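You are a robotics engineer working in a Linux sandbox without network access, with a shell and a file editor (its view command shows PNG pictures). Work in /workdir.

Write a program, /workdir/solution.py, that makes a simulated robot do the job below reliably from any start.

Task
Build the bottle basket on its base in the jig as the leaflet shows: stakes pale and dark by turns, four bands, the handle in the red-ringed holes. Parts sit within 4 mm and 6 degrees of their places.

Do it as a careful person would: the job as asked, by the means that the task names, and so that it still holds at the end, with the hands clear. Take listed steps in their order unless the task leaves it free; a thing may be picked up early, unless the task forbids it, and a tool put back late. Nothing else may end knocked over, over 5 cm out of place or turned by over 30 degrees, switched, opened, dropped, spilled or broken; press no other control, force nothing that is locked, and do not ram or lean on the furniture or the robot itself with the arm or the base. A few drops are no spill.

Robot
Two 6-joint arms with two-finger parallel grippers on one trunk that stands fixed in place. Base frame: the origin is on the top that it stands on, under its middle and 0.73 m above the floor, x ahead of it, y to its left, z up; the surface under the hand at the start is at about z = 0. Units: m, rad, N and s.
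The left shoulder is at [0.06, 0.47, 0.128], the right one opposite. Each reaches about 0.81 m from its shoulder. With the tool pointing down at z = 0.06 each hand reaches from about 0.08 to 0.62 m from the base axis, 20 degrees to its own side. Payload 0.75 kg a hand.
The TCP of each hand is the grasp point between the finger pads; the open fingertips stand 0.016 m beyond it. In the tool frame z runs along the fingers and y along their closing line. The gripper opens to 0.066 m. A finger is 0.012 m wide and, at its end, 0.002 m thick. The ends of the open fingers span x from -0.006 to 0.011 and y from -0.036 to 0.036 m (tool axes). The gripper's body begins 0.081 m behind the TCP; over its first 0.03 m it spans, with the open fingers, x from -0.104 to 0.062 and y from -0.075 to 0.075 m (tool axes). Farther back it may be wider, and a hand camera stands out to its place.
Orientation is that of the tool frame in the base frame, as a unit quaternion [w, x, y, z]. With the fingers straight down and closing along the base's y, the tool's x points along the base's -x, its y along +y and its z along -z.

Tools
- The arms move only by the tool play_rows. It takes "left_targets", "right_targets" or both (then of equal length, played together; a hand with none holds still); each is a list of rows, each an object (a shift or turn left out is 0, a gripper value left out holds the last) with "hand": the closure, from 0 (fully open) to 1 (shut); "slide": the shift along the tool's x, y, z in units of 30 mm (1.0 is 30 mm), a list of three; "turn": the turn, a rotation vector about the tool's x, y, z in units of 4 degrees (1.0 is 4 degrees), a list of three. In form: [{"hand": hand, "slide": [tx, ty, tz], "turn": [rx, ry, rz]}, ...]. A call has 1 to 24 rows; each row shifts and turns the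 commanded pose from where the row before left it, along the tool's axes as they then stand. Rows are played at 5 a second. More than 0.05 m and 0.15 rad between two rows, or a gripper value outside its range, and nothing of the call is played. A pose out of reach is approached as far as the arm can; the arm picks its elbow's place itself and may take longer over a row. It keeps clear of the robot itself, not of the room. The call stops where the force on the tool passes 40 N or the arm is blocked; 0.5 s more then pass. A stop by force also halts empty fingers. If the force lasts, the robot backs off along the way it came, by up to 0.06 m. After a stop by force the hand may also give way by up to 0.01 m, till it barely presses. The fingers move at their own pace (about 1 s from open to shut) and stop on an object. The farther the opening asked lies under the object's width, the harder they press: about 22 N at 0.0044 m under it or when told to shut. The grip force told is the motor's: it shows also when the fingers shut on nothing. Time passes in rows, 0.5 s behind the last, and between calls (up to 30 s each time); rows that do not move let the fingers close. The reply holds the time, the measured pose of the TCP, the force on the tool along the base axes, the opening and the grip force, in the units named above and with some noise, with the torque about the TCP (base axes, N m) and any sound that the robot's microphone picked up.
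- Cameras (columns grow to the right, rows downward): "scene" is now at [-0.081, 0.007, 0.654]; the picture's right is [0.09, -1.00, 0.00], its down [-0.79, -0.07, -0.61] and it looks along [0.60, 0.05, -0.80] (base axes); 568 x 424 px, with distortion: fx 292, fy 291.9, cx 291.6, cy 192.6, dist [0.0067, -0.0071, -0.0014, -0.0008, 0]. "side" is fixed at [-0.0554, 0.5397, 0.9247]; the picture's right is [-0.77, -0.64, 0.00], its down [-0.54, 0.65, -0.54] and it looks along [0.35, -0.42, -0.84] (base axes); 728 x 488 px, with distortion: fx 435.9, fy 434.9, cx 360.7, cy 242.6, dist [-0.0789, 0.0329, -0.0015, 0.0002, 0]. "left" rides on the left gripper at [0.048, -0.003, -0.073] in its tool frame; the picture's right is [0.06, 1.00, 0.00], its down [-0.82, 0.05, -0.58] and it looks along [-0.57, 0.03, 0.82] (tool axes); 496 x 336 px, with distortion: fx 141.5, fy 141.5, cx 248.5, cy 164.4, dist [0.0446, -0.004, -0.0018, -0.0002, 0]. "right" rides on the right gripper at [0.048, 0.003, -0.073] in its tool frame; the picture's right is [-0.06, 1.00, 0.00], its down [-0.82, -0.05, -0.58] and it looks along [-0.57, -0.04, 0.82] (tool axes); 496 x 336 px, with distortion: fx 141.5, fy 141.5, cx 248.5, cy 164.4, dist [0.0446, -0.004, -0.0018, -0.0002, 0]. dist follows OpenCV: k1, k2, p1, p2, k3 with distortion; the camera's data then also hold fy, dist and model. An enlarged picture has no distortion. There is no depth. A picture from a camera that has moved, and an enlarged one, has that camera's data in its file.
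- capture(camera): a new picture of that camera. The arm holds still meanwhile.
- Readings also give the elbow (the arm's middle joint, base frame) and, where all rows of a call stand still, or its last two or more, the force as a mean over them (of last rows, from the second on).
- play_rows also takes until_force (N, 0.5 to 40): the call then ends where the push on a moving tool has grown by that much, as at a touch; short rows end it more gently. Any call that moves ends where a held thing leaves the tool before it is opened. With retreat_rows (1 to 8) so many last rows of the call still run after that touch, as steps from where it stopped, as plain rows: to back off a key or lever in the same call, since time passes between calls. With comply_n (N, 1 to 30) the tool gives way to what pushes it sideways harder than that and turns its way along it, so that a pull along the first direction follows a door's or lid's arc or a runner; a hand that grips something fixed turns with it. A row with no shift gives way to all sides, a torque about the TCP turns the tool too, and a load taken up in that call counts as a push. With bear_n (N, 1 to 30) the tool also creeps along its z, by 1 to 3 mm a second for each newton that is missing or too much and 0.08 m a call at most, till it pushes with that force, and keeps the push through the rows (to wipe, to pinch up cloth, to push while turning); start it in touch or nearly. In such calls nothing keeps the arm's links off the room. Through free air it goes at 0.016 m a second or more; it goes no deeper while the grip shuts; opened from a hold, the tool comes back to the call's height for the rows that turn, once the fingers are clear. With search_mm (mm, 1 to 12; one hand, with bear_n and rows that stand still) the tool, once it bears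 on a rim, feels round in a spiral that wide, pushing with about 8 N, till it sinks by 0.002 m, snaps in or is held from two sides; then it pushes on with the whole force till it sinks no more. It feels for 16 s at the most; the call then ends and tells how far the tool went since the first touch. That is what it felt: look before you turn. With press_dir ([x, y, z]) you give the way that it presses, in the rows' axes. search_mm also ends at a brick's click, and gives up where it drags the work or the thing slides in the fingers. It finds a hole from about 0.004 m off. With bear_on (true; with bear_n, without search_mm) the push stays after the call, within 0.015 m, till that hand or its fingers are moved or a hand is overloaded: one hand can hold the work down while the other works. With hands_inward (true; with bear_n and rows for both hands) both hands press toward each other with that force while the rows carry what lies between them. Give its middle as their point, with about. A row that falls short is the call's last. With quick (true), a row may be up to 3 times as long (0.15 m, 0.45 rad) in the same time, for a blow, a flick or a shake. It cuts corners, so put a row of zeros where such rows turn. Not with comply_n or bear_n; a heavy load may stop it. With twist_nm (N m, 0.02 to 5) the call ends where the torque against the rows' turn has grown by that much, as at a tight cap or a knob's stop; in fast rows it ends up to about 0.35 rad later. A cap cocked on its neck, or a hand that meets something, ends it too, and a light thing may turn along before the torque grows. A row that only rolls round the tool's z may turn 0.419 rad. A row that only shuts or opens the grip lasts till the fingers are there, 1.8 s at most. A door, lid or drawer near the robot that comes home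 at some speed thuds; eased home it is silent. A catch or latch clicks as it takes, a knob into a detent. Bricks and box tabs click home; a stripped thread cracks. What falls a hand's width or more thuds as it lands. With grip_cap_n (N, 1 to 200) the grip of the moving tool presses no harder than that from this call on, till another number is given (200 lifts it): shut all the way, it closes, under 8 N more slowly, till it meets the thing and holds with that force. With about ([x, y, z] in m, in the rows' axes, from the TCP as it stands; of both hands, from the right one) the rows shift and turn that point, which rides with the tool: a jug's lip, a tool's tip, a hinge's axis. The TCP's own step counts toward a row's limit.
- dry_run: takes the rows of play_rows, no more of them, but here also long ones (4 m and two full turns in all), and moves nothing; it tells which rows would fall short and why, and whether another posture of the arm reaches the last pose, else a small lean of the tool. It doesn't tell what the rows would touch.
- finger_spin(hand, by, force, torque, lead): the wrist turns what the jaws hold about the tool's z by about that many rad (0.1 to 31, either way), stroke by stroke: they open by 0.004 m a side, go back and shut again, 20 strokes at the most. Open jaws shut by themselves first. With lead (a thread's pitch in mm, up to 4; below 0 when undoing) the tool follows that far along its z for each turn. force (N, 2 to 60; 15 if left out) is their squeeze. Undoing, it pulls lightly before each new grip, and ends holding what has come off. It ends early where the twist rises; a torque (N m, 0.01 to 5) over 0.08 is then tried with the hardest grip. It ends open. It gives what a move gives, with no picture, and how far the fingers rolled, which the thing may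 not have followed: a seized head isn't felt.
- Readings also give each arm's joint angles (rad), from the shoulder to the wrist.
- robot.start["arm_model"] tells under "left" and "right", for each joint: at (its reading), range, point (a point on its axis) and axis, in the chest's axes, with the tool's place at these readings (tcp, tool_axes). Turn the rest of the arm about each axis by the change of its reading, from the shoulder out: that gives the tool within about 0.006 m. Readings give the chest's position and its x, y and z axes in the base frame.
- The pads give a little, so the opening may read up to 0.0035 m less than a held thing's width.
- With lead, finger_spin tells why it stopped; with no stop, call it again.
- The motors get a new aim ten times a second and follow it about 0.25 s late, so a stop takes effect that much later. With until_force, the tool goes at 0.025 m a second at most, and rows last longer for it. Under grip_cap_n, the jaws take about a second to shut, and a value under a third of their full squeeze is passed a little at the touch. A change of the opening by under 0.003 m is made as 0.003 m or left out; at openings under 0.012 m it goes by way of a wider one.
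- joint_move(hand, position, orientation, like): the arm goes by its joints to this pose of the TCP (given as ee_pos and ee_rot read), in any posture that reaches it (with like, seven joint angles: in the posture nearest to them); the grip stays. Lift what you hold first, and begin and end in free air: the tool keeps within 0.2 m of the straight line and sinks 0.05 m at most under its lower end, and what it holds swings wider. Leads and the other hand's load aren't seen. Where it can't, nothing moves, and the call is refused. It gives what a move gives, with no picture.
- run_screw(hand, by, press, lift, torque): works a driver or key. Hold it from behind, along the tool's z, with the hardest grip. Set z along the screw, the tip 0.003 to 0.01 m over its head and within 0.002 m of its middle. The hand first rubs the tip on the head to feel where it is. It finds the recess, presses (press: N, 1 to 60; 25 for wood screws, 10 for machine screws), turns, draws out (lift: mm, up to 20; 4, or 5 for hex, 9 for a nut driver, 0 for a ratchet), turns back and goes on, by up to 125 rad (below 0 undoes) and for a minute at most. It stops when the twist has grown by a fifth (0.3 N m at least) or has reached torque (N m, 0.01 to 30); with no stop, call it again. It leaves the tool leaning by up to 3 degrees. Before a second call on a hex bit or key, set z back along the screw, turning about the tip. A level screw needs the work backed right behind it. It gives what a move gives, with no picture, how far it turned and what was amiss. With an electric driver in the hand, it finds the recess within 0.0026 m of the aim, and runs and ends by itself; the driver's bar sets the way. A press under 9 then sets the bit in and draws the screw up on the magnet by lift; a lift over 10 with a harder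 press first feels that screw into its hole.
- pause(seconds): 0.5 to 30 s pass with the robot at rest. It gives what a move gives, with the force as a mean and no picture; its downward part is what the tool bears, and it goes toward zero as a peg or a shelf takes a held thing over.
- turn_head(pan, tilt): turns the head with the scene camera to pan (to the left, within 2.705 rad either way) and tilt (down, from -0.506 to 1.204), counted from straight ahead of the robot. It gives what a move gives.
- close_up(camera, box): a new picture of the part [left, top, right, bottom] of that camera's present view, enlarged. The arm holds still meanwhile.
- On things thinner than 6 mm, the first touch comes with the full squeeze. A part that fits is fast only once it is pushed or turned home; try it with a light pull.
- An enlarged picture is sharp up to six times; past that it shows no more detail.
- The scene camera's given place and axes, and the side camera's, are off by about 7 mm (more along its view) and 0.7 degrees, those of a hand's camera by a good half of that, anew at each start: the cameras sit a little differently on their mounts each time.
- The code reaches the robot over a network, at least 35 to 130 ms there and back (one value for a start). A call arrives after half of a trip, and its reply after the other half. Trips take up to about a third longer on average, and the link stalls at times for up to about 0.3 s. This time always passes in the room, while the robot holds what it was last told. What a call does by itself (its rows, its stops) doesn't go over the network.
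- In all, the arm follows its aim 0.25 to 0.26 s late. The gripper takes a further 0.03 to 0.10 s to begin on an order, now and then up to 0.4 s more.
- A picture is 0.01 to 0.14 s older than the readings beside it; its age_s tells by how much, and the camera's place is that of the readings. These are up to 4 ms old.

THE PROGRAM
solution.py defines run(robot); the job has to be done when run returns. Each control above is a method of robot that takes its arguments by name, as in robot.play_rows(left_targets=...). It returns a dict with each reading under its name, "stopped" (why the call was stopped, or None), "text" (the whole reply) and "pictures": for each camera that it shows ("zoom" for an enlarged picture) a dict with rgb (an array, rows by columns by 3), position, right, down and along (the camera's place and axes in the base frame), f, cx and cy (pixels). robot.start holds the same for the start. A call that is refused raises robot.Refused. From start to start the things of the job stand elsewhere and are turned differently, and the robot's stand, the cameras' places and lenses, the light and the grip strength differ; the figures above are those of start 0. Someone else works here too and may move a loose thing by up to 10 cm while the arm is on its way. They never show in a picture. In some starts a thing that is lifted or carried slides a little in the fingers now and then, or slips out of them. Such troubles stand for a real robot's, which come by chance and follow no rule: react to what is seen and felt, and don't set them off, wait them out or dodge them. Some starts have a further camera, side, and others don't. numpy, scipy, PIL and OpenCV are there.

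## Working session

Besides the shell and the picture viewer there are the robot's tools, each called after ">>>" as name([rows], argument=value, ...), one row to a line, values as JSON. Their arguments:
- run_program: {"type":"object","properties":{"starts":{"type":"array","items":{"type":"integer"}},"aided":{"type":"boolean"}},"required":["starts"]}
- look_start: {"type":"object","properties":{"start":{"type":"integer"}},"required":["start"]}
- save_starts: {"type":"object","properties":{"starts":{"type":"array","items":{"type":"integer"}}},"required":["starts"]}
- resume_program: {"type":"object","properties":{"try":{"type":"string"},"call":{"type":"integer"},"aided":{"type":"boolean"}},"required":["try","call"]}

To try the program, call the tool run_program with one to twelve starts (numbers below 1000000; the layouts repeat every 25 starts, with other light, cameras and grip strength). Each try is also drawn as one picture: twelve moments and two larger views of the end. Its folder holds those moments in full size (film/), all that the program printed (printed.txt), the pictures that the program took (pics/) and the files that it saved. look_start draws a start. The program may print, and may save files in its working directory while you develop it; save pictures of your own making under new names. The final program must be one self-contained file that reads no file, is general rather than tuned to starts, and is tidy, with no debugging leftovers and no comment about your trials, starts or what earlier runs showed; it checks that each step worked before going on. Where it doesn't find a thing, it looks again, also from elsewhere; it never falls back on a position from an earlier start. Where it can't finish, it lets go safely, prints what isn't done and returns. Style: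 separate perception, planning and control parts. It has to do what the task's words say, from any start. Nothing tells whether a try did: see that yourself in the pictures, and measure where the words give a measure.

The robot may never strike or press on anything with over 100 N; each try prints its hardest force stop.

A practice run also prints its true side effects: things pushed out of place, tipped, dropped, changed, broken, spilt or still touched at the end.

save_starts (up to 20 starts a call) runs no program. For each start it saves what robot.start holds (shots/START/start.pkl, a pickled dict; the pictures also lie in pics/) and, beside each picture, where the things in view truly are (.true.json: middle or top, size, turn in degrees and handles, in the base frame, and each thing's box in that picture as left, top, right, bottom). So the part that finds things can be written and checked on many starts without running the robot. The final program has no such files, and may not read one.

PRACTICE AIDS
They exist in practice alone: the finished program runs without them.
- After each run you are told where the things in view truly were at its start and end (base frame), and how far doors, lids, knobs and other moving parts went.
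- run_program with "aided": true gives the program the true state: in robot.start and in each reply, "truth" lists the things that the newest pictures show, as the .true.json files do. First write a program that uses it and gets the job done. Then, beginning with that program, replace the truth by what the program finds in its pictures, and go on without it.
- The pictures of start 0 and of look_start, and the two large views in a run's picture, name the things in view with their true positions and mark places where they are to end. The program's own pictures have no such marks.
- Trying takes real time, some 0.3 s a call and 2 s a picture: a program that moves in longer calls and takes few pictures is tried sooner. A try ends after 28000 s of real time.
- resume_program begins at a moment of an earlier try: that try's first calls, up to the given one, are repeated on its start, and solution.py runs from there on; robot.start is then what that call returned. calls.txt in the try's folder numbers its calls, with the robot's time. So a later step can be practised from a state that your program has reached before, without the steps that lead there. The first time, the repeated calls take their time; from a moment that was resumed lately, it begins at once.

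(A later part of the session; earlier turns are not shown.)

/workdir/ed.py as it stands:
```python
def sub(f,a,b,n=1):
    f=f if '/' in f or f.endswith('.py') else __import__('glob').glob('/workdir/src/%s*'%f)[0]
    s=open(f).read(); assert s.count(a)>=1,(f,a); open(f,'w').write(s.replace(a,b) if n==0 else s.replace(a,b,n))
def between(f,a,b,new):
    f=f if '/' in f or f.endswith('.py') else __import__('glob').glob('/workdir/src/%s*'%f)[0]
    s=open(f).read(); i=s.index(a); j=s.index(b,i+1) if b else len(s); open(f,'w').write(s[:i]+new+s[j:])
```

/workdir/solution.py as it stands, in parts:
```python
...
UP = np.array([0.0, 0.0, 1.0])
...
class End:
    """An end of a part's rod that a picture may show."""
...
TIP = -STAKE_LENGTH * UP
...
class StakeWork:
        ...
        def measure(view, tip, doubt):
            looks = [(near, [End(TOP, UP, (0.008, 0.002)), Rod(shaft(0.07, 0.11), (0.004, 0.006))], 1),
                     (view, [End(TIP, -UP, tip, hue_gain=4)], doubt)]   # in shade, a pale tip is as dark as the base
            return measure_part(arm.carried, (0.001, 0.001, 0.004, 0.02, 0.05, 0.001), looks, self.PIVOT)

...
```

```bash
cd /workdir && ls && cat f.sh d.sh && wc -l src/* && tail -5 dev_rec.py && grep -n "def measure_held" -A90 src/60_job*
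```

```text
b.sh
calib.pkl
d.sh
dev_rec.py
dump
e1.py
e10.py
e11.py
e6.py
e7.py
e8.py
e9.py
ed.py
exp.py
f.sh
j1.py
j2.py
j3.py
kin.py
lib.py
lint.py
mont.py
nt.sh
old
ov.py
pics
pk.py
q1.py
q10.py
q11.py
q12.py
q13.py
q14.py
q15.py
q16.py
q17.py
q18.py
q19.py
q2.py
q20.py
q21.py
q22.py
q23.py
q24.py
q25.py
q26.py
q27.py
q28.py
q29.py
q3.py
q30.py
q31.py
q32.py
q33.py
q4.py
q40.py
q41.py
q42.py
q43.py
q44.py
q45.py
q46.py
q47.py
q48.py
q5.py
q50.py
q51.py
q52.py
q53.py
q54.py
q55.py
q56.py
q57.py
q58.py
q59.py
q6.py
q60.py
q61.py
q62.py
q63.py
q64.py
q65.py
q66.py
q67.py
q68.py
q69.py
q7.py
q70.py
q71.py
q72.py
q73.py
q74.py
q75.py
q76.py
q77.py
q8.py
q9.py
replay.py
runs
shots
solution.py
src
start0
t1.py
t10.py
t11.py
t12.py
t13.py
t14.py
t15.py
t16.py
t17.py
t18.py
t19.py
t2.py
t20.py
t3.py
t4.py
t5.py
t6.py
t7.py
t8.py
t9.py
v
xlib.py
xservo.py
# builds the tidy program
cat src/[1-6]*.py | grep -v '# dev$' > solution.py
python3 lint.py; wc -l solution.py
# sh d.sh [run call]
cat src/[1-6]*.py dev_rec.py > solution.py
if [ -n "$1" ]; then echo "RESUME = ('$1', $2)" >> solution.py; else echo "RESUME = None" >> solution.py; fi
python3 -m pyflakes solution.py 2>/dev/null | head; python3 -c "import ast;ast.parse(open('solution.py').read())"
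   263 src/10_geometry.py
    89 src/20_calibration.py
   125 src/30_perception_base.py
   338 src/32_perception_rods.py
    88 src/34_perception_bands.py
   370 src/40_planning.py
   298 src/50_control.py
   704 src/60_job.py
  2275 total
    t = [t for t in link.readings.get('truth', []) if name in t['name']]
    if not t: return None
    t = min(t, key=lambda t: np.linalg.norm(np.array(t['centre']) - near)); return t['centre'], t['tilt']
FORCE_RELAY = False
FORCE_HEAD = True
297:    def measure_held(self, arm):
298-        """The held stake's frame over the base, or None. The head helps if the hand's camera misses the tip."""
299-        def measure(view, tip, doubt):
300-            looks = [(near, [End(TOP, UP, (0.008, 0.002)), Rod(shaft(0.07, 0.11), (0.004, 0.006))], 1),
301-                     (view, [End(TIP, -UP, tip, hue_gain=4)], doubt)]   # in shade, a pale tip is as dark as the base
302-            return measure_part(arm.carried, (0.001, 0.001, 0.004, 0.02, 0.05, 0.001), looks, self.PIVOT)
303-
304-        near = self.shop.sight_holes(arm, self.look_at_held(arm))
305-        seen = measure(near, (0.016, 0.0006), 1)
306-        note("held", mm(apply(inverse(arm.carried) @ seen.frame, [TOP, TIP]) - [TOP, TIP]), seen.scores, seen.misfit, end=" ")  # dev
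307-        if FORCE_HEAD: seen.misfit = 9  # dev
308-        if not seen.shows():
309-            seen = measure(self.shop.look_from_head(apply(arm.carried, self.OUTLINE), 0.01), (0.008, 0.010), 2)
310-            note("byhead", ncall(), mm(apply(inverse(arm.carried) @ seen.frame, [TOP, TIP]) - [TOP, TIP]), seen.scores, seen.misfit, end=" ")  # dev
311-        return seen.frame if seen.shows() else None
312-
313-    def has_entered(self, arm):
314-        """Whether the tip is down in the hole, rather than the stake pushed up through the fingers."""
315-        seen = measure_part(arm.carried, (1e-4, 1e-4, 0.01, 1e-4, 1e-4, 1e-4),
316-                            [(self.look_at_held(arm), [End(TOP, UP, (0.009, 0.001))], 1)])
317-        note("slid", mm((inverse(arm.carried) @ seen.frame)[2, 3]), seen.scores, end=" ")  # dev
318-        return max(apply(frame, TIP)[2] for frame in (seen.frame, arm.carried)) < BASE_TOP - 0.004
319-
320-    def insert(self, arm, hole):
321-        """Carries a stake into the ring, measures it there, and lets it down into its hole."""
322-        scene, load, gripped = self.scene, arm.load, arm.load.held
323-        stance = stance_at_hole(arm.reach, hole, inverse(load.held), scene.pillars()) \
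324-            or stance_at_hole(arm.reach, hole, inverse(load.held), scene.pillars(), spare=False)
325-        if stance is None:
326-            raise Trouble("a hole is out of reach")
327-        axes = stance[1][:3, :3]
328-        middle = pose(scene.base.centre, axes)
329-        self.shop.travel(arm, carrying_pose(arm.reach, middle, load.held, STAKE_TOP + 0.019))
330-        for offset in search_offsets(0.0009):
331-            spots = (carrying_pose(arm.reach, middle, load.held, z) for z in self.MEASURING_HEIGHTS)
332-            self.shop.measure_load(arm, self.measure_held, spots, [TOP, TIP])
333-            arm.recentre(-0.010 * UP)
334-            target = arm.placing(pose(at_height(hole + offset @ axes.T, BASE_TOP) - TIP, axes))
335-            if arm.pass_edge(target, apply(load.held, TIP)) and self.has_entered(arm):
336-                arm.grip(0.014)
337-                arm.move(shifted(arm.pose, 0.03 * UP), 0.01)
338-                return
339-            if apply(inverse(gripped) @ load.held, TIP)[0] < -0.002:        # a push from within turns it back
340-                arm.descend(shifted(target, -0.007 * axes[:, 0]), (-0.0045,), free=False)
341-            note("back", mm((apply(arm.carried, TIP) - at_height(hole, BASE_TOP)) @ axes), "MISS\n    ", end="")  # dev
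342-            arm.move(shifted(arm.pose, 0.025 * UP), 0.01)
343-        raise Trouble("a stake does not go into its hole")
344-
345-    def find_tops(self, view):
346-        """The tops of the stakes that show in the head's view of the base, by hole."""
347-        base = self.scene.base
348-        wood = np.median(view.colours(circle(base.centre + (0.015, 0, 0), 0.02)[None])[0], axis=0)
349-        tops = {}
350-        for shade, indices in STAKE_HOLES.items():
351-            for index in self.scene.stakes.intersection(indices):
352-                top, score = find_stake_top(view, base.holes[index], shade, wood)
353-                if score > self.SEEN:
354-                    tops[index] = top
355-                else:  # dev
356-                    note("UNSEEN", index, score)  # dev
357-        note("\ntops", *["%d%s" % (k, mm((t - base.holes[k])[:2])) for k, t in tops.items() if np.linalg.norm((t - base.holes[k])[:2]) > 0.002])  # dev
358-        return tops
359-
360-    def check(self):
361-        """Marks those holes as empty that are seen to be so. The hands look too, if a top is missing."""
362-        scene, view = self.scene, self.shop.look_at_basket()
363-
364-        def empty(view, indices):
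365-            return {k for k in indices if locate_hole(view, scene.base.holes[k], 0.003) is not None}
366-
367-        scene.stakes -= empty(view, scene.stakes)
368-        doubtful = scene.stakes - set(self.find_tops(view))
369-        for arm, wanted in itertools.product(self.shop.arms, SURVEY_VIEWS[1:3]):
370-            target = viewing_pose(arm.reach, scene.base.centre, wanted, scene.pillars())
371-            if doubtful & scene.stakes and target is not None:
372-                self.shop.travel(arm, target)
373-                scene.stakes -= empty(arm.look(scene.base.outline), doubtful)
374-
375-    def straighten(self):
376-        """Stands those stakes upright that lean far, or whose tops would be in a band's way."""
377-        base = self.scene.base
378-        for _ in range(3):
379-            tops = self.find_tops(self.shop.look_at_basket())
380-            askew = [k for k, top in tops.items() if np.linalg.norm(level(top - base.holes[k])) > self.ASKEW
381-                     or np.linalg.norm(level(top - base.centre)) > HOLE_CIRCLE + 0.0018]
382-            if not askew:
383-                return
384-            for index in askew:
385-                self.stand_upright(index, tops)
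386-
387-    def stand_upright(self, index, tops):
--
490:    def measure_held(self, plan, arm):
491-        """The held band's frame, as the head's camera shows it and the hand's refines it, or None."""
492-        rim = apply(arm.carried, circle(BAND_HEIGHT / 2 * UP, 0.085))
493-        near, far = arm.look(rim), self.shop.look_from_head(rim, 0.01)
494-        gripper = apply(arm.pose, gripper_surface(BAND_WALL))
495-        rough, score = fit_band([far], arm.carried, plan.pinch, (0.002, 0.001, 0.002, 0.05, 0.04, 0.06), gripper)
496-        seen, fine = fit_band([near], rough, plan.pinch, (0.0015, 0.001, 0.0015, 0.01, 0.01, 0.015), gripper)
497-        note("held", mm(rough[:3, 3] - arm.carried[:3, 3]), np.degrees(turn_vector(inverse(arm.carried) @ rough)), score, mm(seen[:3, 3] - rough[:3, 3]), np.degrees(turn_vector(inverse(rough) @ seen)), fine, end=" ")  # dev
498-        if score < self.SEEN:
499-            return None
500-        return seen if fine > self.SEEN else rough
501-
502-    def slip_over(self, arm, plan):
503-        """Brings the band's lower rim down past the tops of all stakes."""
504-        entry = pose(at_height(plan.place[:3, 3], STAKE_TOP), plan.place[:3, :3])
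505-        self.shop.travel(arm, arm.placing(shifted(entry, 0.028 * UP)))
506-        offset = np.zeros(3)
507-        for _ in range(5):
508-            spots = (arm.placing(shifted(entry, by * UP)) for by in (0.028, 0.022, 0.034, 0.025, 0.031))
509-            self.shop.measure_load(arm, partial(self.measure_held, plan), spots, self.OUTLINE)
510-            target = arm.placing(shifted(entry, offset))
511-            arm.line_up(shifted(target, 0.007 * UP), arm.load.held[:3, 3], 0.001)
512-            arm.descend(target, (0.002, -0.003, -0.008, -0.014), free=False)
513-            seen = self.measure_held(plan, arm)
514-            seen = arm.carried if seen is None else seen
515-            if apply(seen, band_wall(24, 0.0))[:, 2].max() < STAKE_TOP - 0.005:
516-                return
517-            note("CAUGHT\n    ", end="")  # dev
518-            offset = 0.5 * offset - 0.002 * unit(level(seen[:3, 2] - arm.carried[:3, 2]) + 1e-9)
519-            arm.load.held = inverse(arm.pose) @ seen
520-            arm.rise(0.04, 0.01)
521-        raise Trouble("a band does not pass the stakes")
522-
523-    def centre_top_band(self):
524-        """Checks that the newest band lies on the stack and pushes it to the middle."""
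525-        seat = at_height(self.scene.base.centre, BASE_TOP + self.scene.layers * BAND_HEIGHT)
526-        for left in reversed(range(4)):
527-            seen, score = fit_band([self.shop.look_at_basket()], pose(seat), TOP,
528-                                   (0.004, 0.004, 0.0003, 0.003, 0.003, 0.001))
529-            offset = level(seen[:3, 3] - seat)
530-            note("\n    seated", mm(offset), score, truth_near(self.shop.link, "band", seat), end=" ")  # dev
531-            if score < self.SEEN or np.linalg.norm(offset) > 0.011:
532-                raise Trouble("a band has not come down on the stack")
533-            if np.linalg.norm(offset) < 0.002 or self.scene.layers == 0 or not left:
534-                return
535-            self.shop.nudge(seat + BAND_OUTSIDE * unit(offset) + (BAND_HEIGHT - 0.005) * UP, -unit(offset))
536-
537-
538-class HandleWork:
539-    """Stands the handle in the red-ringed holes."""
540-
541-    OUTLINE = np.vstack([shaft(0, LEG_LENGTH)[::3], shaft(0, LEG_LENGTH, HANDLE_SPAN)[::3], arch(0, 180, 15)])
542-    FAR_ARCH = [RedRod(arch(110, 175), (0.008, 0.008)), RedRod(arch(60, 110), (0.005, 0.005))]
543-
544-    def __init__(self, shop):
545-        self.shop, self.scene = shop, shop.scene
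546-
547-    def set(self):
548-        note("\n%d" % ncall(), "handle", end=" ")  # dev
549-        arm, standing, hold, seat = self.choose()
550-        self.take(arm, standing, hold)
551-        self.insert(arm, seat)
552-        arm.grip(0.02)
553-        arm.move(arm.pose @ pose((0, 0, -0.045)), 0.01)
554-        self.scene.handle = seat
555-
556-    def choose(self):
557-        """An arm, the handle's frame in its block, the hold on it, and its frame in the basket."""
558-        for arm in self.shop.arms_near(self.scene.block.mean(0)):
559-            near, far = sorted(self.scene.block, key=lambda foot: np.linalg.norm(foot - arm.reach.shoulder))
560-            for standing in (standing_handle(near, far), standing_handle(far, near)):
561-                plan = plan_handle(arm.reach, self.scene, standing)
562-                if plan is not None:
563-                    return (arm, standing, *plan)
564-        raise Trouble("the handle is out of reach")
565-
566-    def take(self, arm, frame, hold):
567-        """Draws the handle out of its block."""
568-        arm.grip(FULL_OPENING)
569-        self.shop.travel(arm, shifted(frame @ hold @ pose((0, 0, -0.07)), 0.03 * UP))
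570-        view = arm.look(apply(frame, 1.15 * self.OUTLINE))
571-        features = [Rod(shaft(0, 0.09), (0.015, 0.015)), Rod(shaft(0, 0.09, HANDLE_SPAN), (0.012, 0.012)),
572-                    Rod(arch(10, 70), (0.008, 0.008)), Rod(arch(70, 130), (0.005, 0.005))]
573-        seen = measure_part(frame, (0.008, 0.008, 0.001, 0.02, 0.005, 0.06), [(view, features, 1)])
574-        note("standing", mm(seen.frame[:3, 3] - frame[:3, 3]), seen.scores, seen.misfit, end=" ")  # dev
575-        if not seen.shows(slice(3)):
576-            raise Trouble("the handle is not seen in its block")
577-        frame = pose(seen.frame[:3, 3], turn(bearing(seen.frame[:3, 0]) * UP))
578-        arm.grip(0.03)
579-        load = Load("handle", self.OUTLINE, 2 * STAKE_RADIUS, frame, BLOCK_TOP - RACK_FLOOR,
580-                    partial(setattr, self.scene, "handle", frame))
--
595:    def measure_held(self, arm):
596-        """The held handle's frame, as the head's and the hand's camera show it, or None."""
597-        far = self.look_at_held(arm)
598-        near = arm.look(apply(arm.carried, [(-0.02, 0, 0), (0.136, 0, -0.06), *circle(HANDLE_TIPS[0], 0.025),
599-                                            *circle(HANDLE_TIPS[1], 0.02)]))
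600-        by_hand = [Rod(shaft(0.022, 0.123), (0.003, 0.005)), Rod(shaft(0.08, 0.123, HANDLE_SPAN), (0.007, 0.007)),
601-                   End(HANDLE_TIPS[1], -UP, (0.008, 0.0006))]
602-        by_head = [*self.FAR_ARCH, RedRod(shaft(0, 0.1, HANDLE_SPAN), (0.006, 0.006))]
603-        doubt = 3 + 40 * np.linalg.norm(level(arm.carried[:3, 3] - self.scene.base.centre))   # of the head's view
604-        looks = [(near, by_hand, 1), (far, by_head, doubt), (near, [End(HANDLE_TIPS[0], -UP, (0.005, 0.0006))], 1)]
605-        guess = search_held_handle([far, near], arm.carried, arm.pose[:3, 1])
606-        seen = measure_part(guess, (0.0015, 0.0015, 0.002, 0.03, 0.04, 0.03), looks)
607-        note("held", mm(apply(inverse(arm.carried) @ seen.frame, [TOP, *HANDLE_TIPS]) - [TOP, *HANDLE_TIPS]), seen.scores, seen.misfit, end=" ")  # dev
608-        return seen.frame if seen.shows(slice(4)) else None
609-
610-    def insert(self, arm, seat):
611-        """Lets the legs down inside the bands and into their holes."""
612-        ledges = BASE_TOP + BAND_HEIGHT * np.arange(len(BAND_ORDER), -1, -1)
613-        above = shifted(seat, (STAKE_LENGTH + 0.012) * UP)
614-        self.shop.travel(arm, arm.placing(above))
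615-        for offset in search_offsets(0.001):
616-            self.measure_at(arm, above)
617-            if all(self.pass_ledge(arm, shifted(seat, offset), z) for z in ledges):
618-                arm.descend(arm.placing(seat), (0.004, 0.001))
619-                return
620-            note("MISS\n    ", end="")  # dev
621-            arm.move(arm.placing(above), 0.008)
622-        raise Trouble("the handle does not go into its holes")
623-
624-    def pass_ledge(self, arm, seat, z):
625-        """Takes the tips down past a band's upper rim or the base's top. Tells whether both got by."""
626-        note("\n    ledge", end=" ")  # dev
627-        target = arm.placing(shifted(seat, (z - HOLE_FLOOR) * UP))
628-        tips = apply(arm.load.held, HANDLE_TIPS)
629-        if not any(arm.pass_edge(target, tips, 0.0011 if z == BASE_TOP else 0.0015) for _ in range(2)):
630-            return False
631-        seen = measure_part(arm.carried, (0.001, 0.001, 0.004, 0.003, 0.04, 0.003),
632-                            [(self.look_at_held(arm), self.FAR_ARCH, 5)])
633-        note("seen", mm(apply(seen.frame, HANDLE_TIPS)[:, 2] - z), seen.scores, end=" ")  # dev
634-        return seen.shows() and apply(seen.frame, HANDLE_TIPS)[:, 2].max() < z - 0.003
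635-
636-    def straighten(self):
637-        """Checks that the handle stands in its holes, and sets it upright if it leans."""
638-        seat = self.scene.handle
639-        features = [RedRod(arch(65, 115), (0.012, 0.012)), RedRod(arch(15, 65), (0.005, 0.003)),
640-                    RedRod(arch(115, 165), (0.003, 0.005))]
641-        balance = 0.0               # how far aside the fingers must stand for it to fall to neither side
642-        for tolerance in np.linspace(0.0038, 0.007, 14):
643-            self.shop.clear_view()
644-            view = self.shop.look_from_head(apply(seat, self.OUTLINE), 0.025)
645-            seen = measure_part(seat, (0.001, 0.008, 0.001, 0.05, 0.003, 0.003), [(view, features, 3)])
646-            note("\ncheck", mm(apply(inverse(seat) @ seen.frame, [TOP, CROWN]) - [TOP, CROWN]), seen.scores, seen.misfit)  # dev
647-            if not seen.shows():
648-                raise Trouble("the handle is not seen in the basket")
649-            lean = apply(inverse(seat) @ seen.frame, CROWN) - CROWN
650-            if np.linalg.norm(lean) < tolerance:
651-                note("top band", mm(fit_band([self.shop.look_at_basket()], pose(at_height(self.scene.base.centre, BASE_TOP + 3 * BAND_HEIGHT)), TOP, (0.004, 0.004, 0.0003, 0.003, 0.003, 0.001))[0][:2, 3] - self.scene.base.centre[:2]))  # dev
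652-                return
653-            back = -0.0008 * np.sign(lean[1])
654-            balance = np.clip(balance + back, -0.004, 0.004)
655-            self.centre_crown(shifted(seat, (balance + back) * seat[:3, 1]))
656-        raise Trouble("the handle keeps leaning")
657-
658-    def centre_crown(self, seat):
659-        """Closes the fingers loosely on either side of the handle's top."""
660-        for arm in self.shop.arms_near(apply(seat, CROWN)):
661-            tool = plan_crown_hold(arm.reach, seat)
662-            if tool is not None:
663-                note("crown", arm.side)  # dev
664-                arm.grip(0.045)
665-                self.shop.travel(arm, shifted(tool, 0.04 * UP))
666-                arm.line_up(tool, TOP, 0.0006)
667-                arm.grip(0.0095)
668-                self.shop.link.call("pause", seconds=1.5)
669-                arm.grip(0.03)
670-                arm.rise(0.04)
671-                return
672-
673-
674-class Job:
675-    """The leaflet's steps, in their order."""
676-
677-    def __init__(self, robot):
678-        self.shop = shop = Workshop(robot)
679-        stakes = StakeWork(shop)
680-        bands, handle = BandWork(shop, stakes), HandleWork(shop)
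681-        self.steps = [("finding the parts", shop.survey)]
682-        self.steps += [(f"checking the {arm.side} arm", partial(shop.calibrate, arm)) for arm in shop.arms]
683-        self.steps += [(f"{shade} stakes", partial(stakes.set_all, shade)) for shade in STAKE_HOLES]
684-        self.steps += [(f"{colour} band", partial(shop.persist, 3, bands.set_next)) for colour in BAND_ORDER]
685-        self.steps += [("checking the stakes", partial(shop.persist, 3, stakes.straighten)),
```

```bash
cd /workdir && python3 - <<'E'
from ed import *
sub('60','def measure(view, tip, doubt):','def measure(view, slack, doubt):')
sub('60','(view, [End(TIP, -UP, tip, hue_gain=4)], doubt)]   # in shade','(view, [End(TIP, -UP, slack, hue_gain=4)], doubt)]     # in shade')
E
sed -i 's/^FORCE_HEAD = True/FORCE_HEAD = False/' dev_rec.py
sh f.sh; grep -n "FORCE_\|note(\|checkpoint\|truth\|restore\|open(\|pickle" solution.py; rm -rf old/src_v11; cp -r src old/src_v11; md5sum solution.py; sed -n 1,480p solution.py
```

```text
unused: ['run']
undefined: []
1856 121 (view, [End(TIP, -UP, slack, hue_gain=4)], doubt)]     # in 
2224 solution.py
9bcb08ee1b483e2dfb08ba0963abb952  solution.py
"""Builds the bottle basket in the leaflet's order: dark stakes, pale stakes, four bands, handle.

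The head camera finds the parts. Each arm then learns its own errors by looking at the holes of
the base, and every part is measured in the fingers before it is set down.

Parts of this file: dimensions, geometry, calibration, perception, planning, control, the job.
Poses are 4 x 4 matrices, in metres, in a frame whose z = 0 is the table.
"""
import itertools
from collections import Counter
from contextlib import suppress
from dataclasses import dataclass
from functools import partial
from typing import Callable

import cv2
import numpy as np
from scipy import ndimage
from scipy.optimize import least_squares
from scipy.spatial.transform import Rotation

# ======================================================================================
# Dimensions of the kit
# ======================================================================================

BASE_TOP = 0.026
BASE_RADIUS = 0.070
HOLE_CIRCLE = 0.058
HOLE_RADIUS = 0.0039
HOLE_PLANE = 0.0253             # where a bore begins, under its chamfer
HOLE_COUNT = 16
HANDLE_HOLES = (0, 8)           # the red-ringed ones
HOLE_FLOOR = 0.010
JIG_RADIUS = 0.125              # to its corners

STAKE_RADIUS = 0.0035           # the handle is made of the same rod
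STAKE_LENGTH = 0.126
STAKE_TOP = HOLE_FLOOR + STAKE_LENGTH
STAKE_HOLES = {"dark": (2, 4, 6, 10, 12, 14), "pale": (1, 3, 5, 7, 9, 11, 13, 15)}
TAPER_LENGTH = 0.004
TAPER_WIDTH = 0.0015
RACK_TOP = 0.024
RACK_FLOOR = 0.006
RACK_PITCH = (0.040, 0.034)

BAND_RADIUS = 0.065             # to the middle of the wall
BAND_WALL = 0.003
BAND_OUTSIDE = BAND_RADIUS + BAND_WALL / 2
BAND_HEIGHT = 0.024
BAND_ORDER = ("black", "striped", "striped", "red")

LEG_LENGTH = 0.135              # of the handle, up to its half-round arch
HANDLE_SPAN = 2 * HOLE_CIRCLE
BLOCK_TOP = 0.034

UP = np.array([0.0, 0.0, 1.0])


# ======================================================================================
# Geometry
# ======================================================================================

def unit(v):
    v = np.asarray(v, float)
    return v / np.linalg.norm(v, axis=-1, keepdims=True)


def turn(vector):
    """The rotation matrix of a rotation vector."""
    return cv2.Rodrigues(np.asarray(vector, float).reshape(3, 1))[0]


def turn_vector(matrix):
    return Rotation.from_matrix(matrix[:3, :3]).as_rotvec()


def pose(position=(0, 0, 0), rotation=None):
    result = np.eye(4)
    result[:3, 3] = position
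    if rotation is not None:
        result[:3, :3] = rotation
    return result


def small_pose(six):
    """The pose made of a shift and a rotation vector."""
    return pose(six[:3], turn(six[3:6]))


def inverse(frame):
    return pose(-frame[:3, :3].T @ frame[:3, 3], frame[:3, :3].T)


def apply(frame, points):
    return np.asarray(points, float) @ frame[:3, :3].T + frame[:3, 3]


def shifted(frame, by):
    return pose(frame[:3, 3] + by, frame[:3, :3])


def blend(first, second, share):
    """The pose that lies this share of the way from the first pose to the second."""
    rotation = first[:3, :3] @ turn(share * turn_vector(first[:3, :3].T @ second[:3, :3]))
    return pose(first[:3, 3] + share * (second[:3, 3] - first[:3, 3]), rotation)


def heading(angle):
    """Level unit vectors at these angles from the x axis."""
    angle = np.asarray(angle, float)
    return np.stack([np.cos(angle), np.sin(angle), np.zeros_like(angle)], axis=-1)


def bearing(vector):
    return float(np.arctan2(vector[1], vector[0]))


def wrapped(angle):
    return (angle + np.pi) % (2 * np.pi) - np.pi


def at_height(points, z):
    points = np.array(points, float)
    points[..., 2] = z
    return points


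def level(vector):
    return at_height(vector, 0.0)


def circle(centre, radius, count=24, start=0.0):
    return np.asarray(centre) + radius * heading(start + np.arange(count) * 2 * np.pi / count)


def leaning(azimuth, lean):
    """Tool axes: fingers down, then leant towards the azimuth, with the camera underneath."""
    return turn(azimuth * UP) @ turn([0, -lean, 0]) @ np.diag([-1.0, 1.0, -1.0])


def segment_distance(points, starts, ends):
    """Distances from points (n) to segments (m), as an n x m array."""
    along = np.atleast_2d(ends) - np.atleast_2d(starts)
    offset = np.atleast_2d(points)[:, None] - np.atleast_2d(starts)
    share = np.clip((offset * along).sum(-1) / np.maximum((along * along).sum(-1), 1e-12), 0, 1)
    return np.linalg.norm(offset - share[..., None] * along, axis=-1)


SHARPEST_ZOOM = 6


class View:
    """A picture together with its lens and the pose of its camera."""

    def __init__(self, picture, frame=None):
        self.picture = picture
        self.height, self.width = picture["rgb"].shape[:2]
        self.focal = np.array([picture["f"], picture.get("fy", picture["f"])], float)
        self.middle = np.array([picture["cx"], picture["cy"]], float)
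        self.distortion = np.asarray(picture.get("dist", np.zeros(5)), float)
        axes = np.stack([picture["right"], picture["down"], picture["along"]], axis=1)
        self.given = pose(picture["position"], Rotation.from_matrix(axes).as_matrix())
        self.frame = self.given if frame is None else frame

    def placed(self, frame):
        return View(self.picture, frame)

    @property
    def eye(self):
        return self.frame[:3, 3]

    def project(self, points, frame=None):
        local = apply(inverse(self.frame if frame is None else frame), points)
        flat = local[..., :2] / np.maximum(local[..., 2:], 1e-3)
        if self.distortion.any():
            k1, k2, p1, p2, _ = self.distortion
            x, y = flat[..., 0], flat[..., 1]
            r2 = np.minimum(x * x + y * y, 6.0)
            gain = 1 + k1 * r2 + k2 * r2 * r2
            flat = np.stack([x * gain + 2 * p1 * x * y + p2 * (r2 + 2 * x * x),
                             y * gain + 2 * p2 * x * y + p1 * (r2 + 2 * y * y)], axis=-1)
        return flat * self.focal + self.middle

    def shows(self, points, margin=1.0):
        pixels = self.project(points)
        limit = np.array([self.width, self.height]) - 1 - margin
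        return ((pixels >= margin) & (pixels <= limit)).all(-1)

    def colours(self, points):
        """The colours seen where these points lie (the border's, outside the picture)."""
        pixels = self.project(points).astype(np.float32)
        rows = pixels.reshape(-1, pixels.shape[-2], 2)
        image = self.picture["rgb"].astype(np.float32)
        parts = [cv2.remap(image, rows[i:i + 30000], None, cv2.INTER_LINEAR,
                           borderMode=cv2.BORDER_REPLICATE) for i in range(0, len(rows), 30000)]
        return np.concatenate(parts).reshape(pixels.shape[:-1] + (3,))

    def box_around(self, points, margin):
        """A box inside the picture, of the picture's shape, that holds these points and a margin."""
        size = np.array([self.width, self.height], float)
        pixels = self.project(points)
        rim = self.focal * margin / np.linalg.norm(np.asarray(points) - self.eye, axis=1, keepdims=True)
        low, high = np.clip((pixels - rim).min(0), 0, size), np.clip((pixels + rim).max(0), 0, size)
        span = size * np.clip(((high - low) / size).max(), 1 / SHARPEST_ZOOM, 1.0)
        corner = np.clip((low + high - span) / 2, 0, size - span)
        return [float(v) for v in (*corner, *(corner + span))]


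def level_grid(centre, half_width, step):
    """Points of a level square, indexed by x and then by y."""
    ticks = np.arange(-round(half_width / step), round(half_width / step) + 1) * step
    x, y = np.meshgrid(ticks, ticks, indexing="ij")
    return np.asarray(centre) + np.stack([x, y, np.zeros_like(x)], axis=-1)


class Kinematics:
    """An arm as its motors read it."""

    JOINTS = [0, 1, 3, 4, 5, 6]     # the third of the seven listed joints does not move

    def __init__(self, model, chest):
        self.rest = np.array(model["at"])[self.JOINTS]
        self.limits = np.array(model["range"])[self.JOINTS]
        self.points = apply(chest, np.array(model["point"])[self.JOINTS])
        self.axes = unit(np.array(model["axis"])[self.JOINTS]) @ chest[:3, :3].T
        tool_axes = Rotation.from_matrix(np.array(model["tool_axes"]).T).as_matrix()
        self.tool = chest @ pose(model["tcp"], tool_axes)
        self.shoulder = self.points[1]

    def links(self, joints):
        """The motion of each link away from the rest posture."""
        motion, motions = np.eye(4), []
        for point, axis, angle in zip(self.points, self.axes, joints - self.rest):
            rotation = turn(axis * angle)
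            motion = motion @ pose(point - rotation @ point, rotation)
            motions.append(motion)
        return np.array(motions)

    def forward(self, joints):
        return self.links(joints)[-1] @ self.tool

    def skeleton(self, joints):
        """Points on the six joint axes, those axes, and the tool pose."""
        links = self.links(joints)
        points = np.einsum("nij,nj->ni", links[:, :3, :3], self.points) + links[:, :3, 3]
        return points, np.einsum("nij,nj->ni", links[:, :3, :3], self.axes), links[-1] @ self.tool

    def jacobian(self, joints, point=None):
        points, axes, tool = self.skeleton(joints)
        point = tool[:3, 3] if point is None else point
        return np.vstack([np.cross(axes, point - points).T, axes.T]), tool

    def solve(self, target, seed):
        """Joint angles near the seed that reach the target, or None."""
        joints = np.array(seed, float)
        for _ in range(40):
            jacobian, tool = self.jacobian(joints)
            error = np.r_[target[:3, 3] - tool[:3, 3], turn_vector(target[:3, :3] @ tool[:3, :3].T)]
            if np.abs(error).max() < 1e-6:
                return joints
            step = np.linalg.solve(jacobian.T @ jacobian + 1e-6 * np.eye(6), jacobian.T @ error)
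            joints += step * min(1.0, 0.4 / np.abs(step).max())
        return None


# ======================================================================================
# Calibration
# ======================================================================================

MARK_NOISE = 0.00015            # of a hole's measured centre


def mark_errors(view, frame, marks, seen):
    """How far the marks lie from where they were seen, in units of the noise."""
    distance = np.linalg.norm(marks - view.eye, axis=1, keepdims=True)
    error = (view.project(marks, frame) - view.project(seen)) / view.focal * distance / MARK_NOISE
    return softened(error.ravel())


def softened(error):
    """Errors rescaled so that far outliers weigh little in a least-squares fit."""
    return np.sign(error) * np.sqrt(9.0 * np.log1p(error * error / 9.0))


class ArmModel:
    """Where a hand and its camera truly are for given joint readings.

    The unknowns are the joints' zero errors, the sag of shoulder and elbow, the camera's seat
    and the place of the arm's stand. Each picture of known marks refines them.
    """

    PRIOR = np.r_[[0.02] * 3, [0.05] * 3, [0.02] * 2, [0.004] * 3, [0.008] * 3,
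                  0.02, 0.02, 0.002, 0.003, 0.003, 0.01]
    PLAY = np.r_[[0.0003] * 3, [0.001] * 3]      # what is left unexplained in any one posture

    def __init__(self, kinematics, camera_seat):
        self.kinematics = kinematics
        self.camera_seat = camera_seat
        self.values = np.zeros(len(self.PRIOR))
        self.weight = np.diag(1 / self.PRIOR)    # square root of the information matrix
        self.play = np.zeros(6)
        self.middle = np.zeros(3)                # of the fingers' gap, which a pinched stake shows

    def tool(self, joints, values=None, play=None):
        values = self.values if values is None else values
        points = self.kinematics.skeleton(joints)[0]
        levers = np.linalg.norm((points[4] - points[1:3])[:, :2], axis=1)
        bent = joints + values[:6]
        bent[1:3] += values[6:8] * (levers - (0.45, 0.3))
        stand = pose(self.kinematics.shoulder)
        placed = stand @ small_pose(values[14:20]) @ inverse(stand) @ self.kinematics.forward(bent)
        return placed @ small_pose(self.play if play is None else play) @ pose(self.middle)

    def seat(self, values=None):
        """The camera's pose in the tool frame."""
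        return pose(-self.middle) @ self.camera_seat @ small_pose((self.values if values is None else values)[8:14])

    def joints_for(self, target, seed):
        """The readings at which the tool is truly at the target, or None."""
        joints = np.array(seed, float)
        for _ in range(3):
            wanted = self.kinematics.forward(joints) @ inverse(self.tool(joints)) @ target
            joints = self.kinematics.solve(wanted, joints)
            if joints is None:
                return None
        return joints

    def learn(self, joints, view, marks, seen, keep=True):
        """Fits the model to marks seen by the hand camera; returns the corrected view."""
        count = len(self.values)

        def camera(x):
            return self.tool(joints, x[:count], x[count:]) @ self.seat(x[:count])

        def errors(x):
            return np.r_[self.weight @ (x[:count] - self.values), x[count:] / self.PLAY,
                         mark_errors(view, camera(x), marks, seen)]

        fit = least_squares(errors, np.r_[self.values, self.play], x_scale=0.001, max_nfev=30)
        if keep:
            covariance = np.linalg.inv(fit.jac.T @ fit.jac)[:count, :count]
            self.weight = np.linalg.cholesky(np.linalg.inv(covariance)).T
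            self.values, self.play = fit.x[:count], fit.x[count:]
        return view.placed(camera(fit.x))


def fit_fixed_camera(view, marks, seen):
    """The view moved so that the marks appear where they were seen."""
    def errors(x):
        return np.r_[x / np.r_[[0.03] * 3, [0.012] * 3],
                     mark_errors(view, view.frame @ small_pose(x), marks, seen)]
    return view.placed(view.frame @ small_pose(least_squares(errors, np.zeros(6), x_scale=0.001).x))


# ======================================================================================
# Perception: the base and its holes
# ======================================================================================

@dataclass
class Base:
    centre: np.ndarray
    angle: float                # of hole 0, a red-ringed one

    @property
    def holes(self):
        return circle(at_height(self.centre, HOLE_PLANE), HOLE_CIRCLE, HOLE_COUNT, self.angle)

    @property
    def outline(self):
        return circle(at_height(self.centre, BASE_TOP), BASE_RADIUS + 0.008)


def disc_kernel(inner, outer):
    ticks = np.arange(-int(outer), int(outer) + 1)
    radius = np.hypot(*np.meshgrid(ticks, ticks))
    kernel = ((radius >= inner) & (radius <= outer)).astype(np.float32)
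    return kernel / kernel.sum()


def mean_around(image, inner, outer):
    return cv2.filter2D(image.astype(np.float32), -1, disc_kernel(inner, outer))


def redness(colours):
    return np.log((colours[..., 0] + 8) / (colours[..., 1] + 8))


def greenness(colours):
    """From 0 for wood and bands to 1 for the table."""
    return np.clip((-0.05 - redness(colours)) / 0.1, 0, 1)


def table_corners(view):
    """The least and the greatest coordinates of the table's top."""
    grid = level_grid((0.35, 0, 0), 0.9, 0.01)
    table = grid[ndimage.binary_opening((greenness(view.colours(grid)) > 0.5) & view.shows(grid), iterations=2)]
    return table.min(0, initial=0.0), table.max(0, initial=0.0)


def best_peaks(score, count, apart):
    """The indices of the highest local maxima of an array."""
    peaks = np.argwhere(score == ndimage.maximum_filter(score, size=apart))
    return [tuple(p) for p in peaks[np.argsort(-score[tuple(peaks.T)])[:count]]]


def base_candidates(view, step=0.004):
    """Places on the table that look like the brown disc on its paler jig, best first."""
    grid = level_grid([0.3, 0.0, BASE_TOP], 0.5, step)
    red = redness(view.colours(grid)) * view.shows(grid)
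    radius = BASE_RADIUS / step
    score = mean_around(np.minimum(red, 0.6), 0, 0.85 * radius) \
        - 0.5 * mean_around(np.clip(red, 0, 0.6), 1.15 * radius, 1.3 * radius)
    return [grid[p] for p in best_peaks(score, 3, int(radius))]


def match_hole_ring(view, centre, angles, step=0.001):
    """Searches the base's plane for the ring of holes. Returns its holes as seen, and a score."""
    grid = level_grid(at_height(centre, HOLE_PLANE), 0.11, step)
    colours = view.colours(grid)
    around = mean_around(colours[..., 0], 5.5, 7.5)
    dark = np.clip(1 - mean_around(colours[..., 0], 0, 2.8) / (around + 5), 0, 0.6) * view.shows(grid)
    dark = cv2.GaussianBlur(cv2.dilate(dark.astype(np.float32), np.ones((3, 3))), (0, 0), 1.2)
    red = redness(colours)
    ringed = np.clip(mean_around(red, 5, 7) - mean_around(red, 9, 12), 0, 0.3) * (dark > 0.2)
    ringed = cv2.dilate(ringed.astype(np.float32), np.ones((5, 5)))
    middle, reach = len(grid) // 2, 42
    best = (-1.0, None)
    for angle, scale in itertools.product(angles, (0.93, 0.965, 1.0, 1.035, 1.07)):
        offsets = circle((0, 0, 0), HOLE_CIRCLE * scale, HOLE_COUNT, angle)
        windows = [np.s_[i - reach:i + reach + 1, j - reach:j + reach + 1]
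                   for i, j in middle + np.round(offsets[:, :2] / step).astype(int)]
        score = sum(dark[w] for w in windows) + 3 * sum(ringed[windows[k]] for k in HANDLE_HOLES)
        i, j = np.unravel_index(score.argmax(), score.shape)
        if score[i, j] > best[0]:
            best = (score[i, j], grid[middle + i - reach, middle + j - reach] + offsets)
    return best[1], best[0] / HOLE_COUNT


def locate_hole(view, guess, tolerance, step=0.00025):
    """The centre of the round, dark bore near the guess, or None."""
    grid = level_grid(guess, HOLE_RADIUS + tolerance + 0.002, step)
    red = cv2.GaussianBlur(view.colours(grid)[..., 0], (0, 0), 1.0)
    wood, bore = np.percentile(red, 65), np.percentile(red, 4)
    if bore > 0.5 * wood:
        return None
    limit = 0.62 * bore + 0.38 * wood
    labels, count = ndimage.label(ndimage.binary_fill_holes(red < limit))
    for label in range(1, count + 1):
        blob = labels == label
        points = grid[blob]
        area = len(points) * step ** 2 / (np.pi * HOLE_RADIUS ** 2)
        if not 0.6 < area < 1.4 or not view.shows(points, margin=2).all():
            continue
        centre = points.mean(0)
        roundness = np.linalg.norm(points - centre, axis=1).max() / (HOLE_RADIUS * np.sqrt(area))
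        if roundness < 1.2 and np.linalg.norm(centre - guess) < tolerance:
            return centre
    return None


def locate_holes(view, holes, guesses, tolerance):
    """Those of the holes that show near their guesses, and where they show."""
    found = [(hole, locate_hole(view, guess, tolerance)) for hole, guess in zip(holes, guesses)]
    found = [(hole, seen) for hole, seen in found if seen is not None]
    return np.array([f[0] for f in found]).reshape(-1, 3), np.array([f[1] for f in found]).reshape(-1, 3)


def find_base(view, guess):
    """The base in an enlarged picture and the camera levelled by it, or None."""
    ring, score = match_hole_ring(view, guess, np.radians(np.arange(0, 180, 2.5)))
    if score < 0.3:
        return None
    base = Base(at_height(ring.mean(0), BASE_TOP), bearing(ring[0] - ring[8]))
    marks, seen = locate_holes(view, base.holes, ring, 0.005)
    if len(marks) < 12:
        return None
    return base, fit_fixed_camera(view, marks, seen)


# ======================================================================================
```

```bash
cd /workdir && python3 - <<'E'
from ed import *
sub('60','doubt)]     # in shade','doubt)]  # in shade')
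E
sh f.sh; rm -rf old/src_v11; cp -r src old/src_v11; cp solution.py old/solution_v11.py; md5sum solution.py
```

```text
unused: ['run']
undefined: []
2224 solution.py
7956f0639d51a049e5d795a6278a9eb1  solution.py
```

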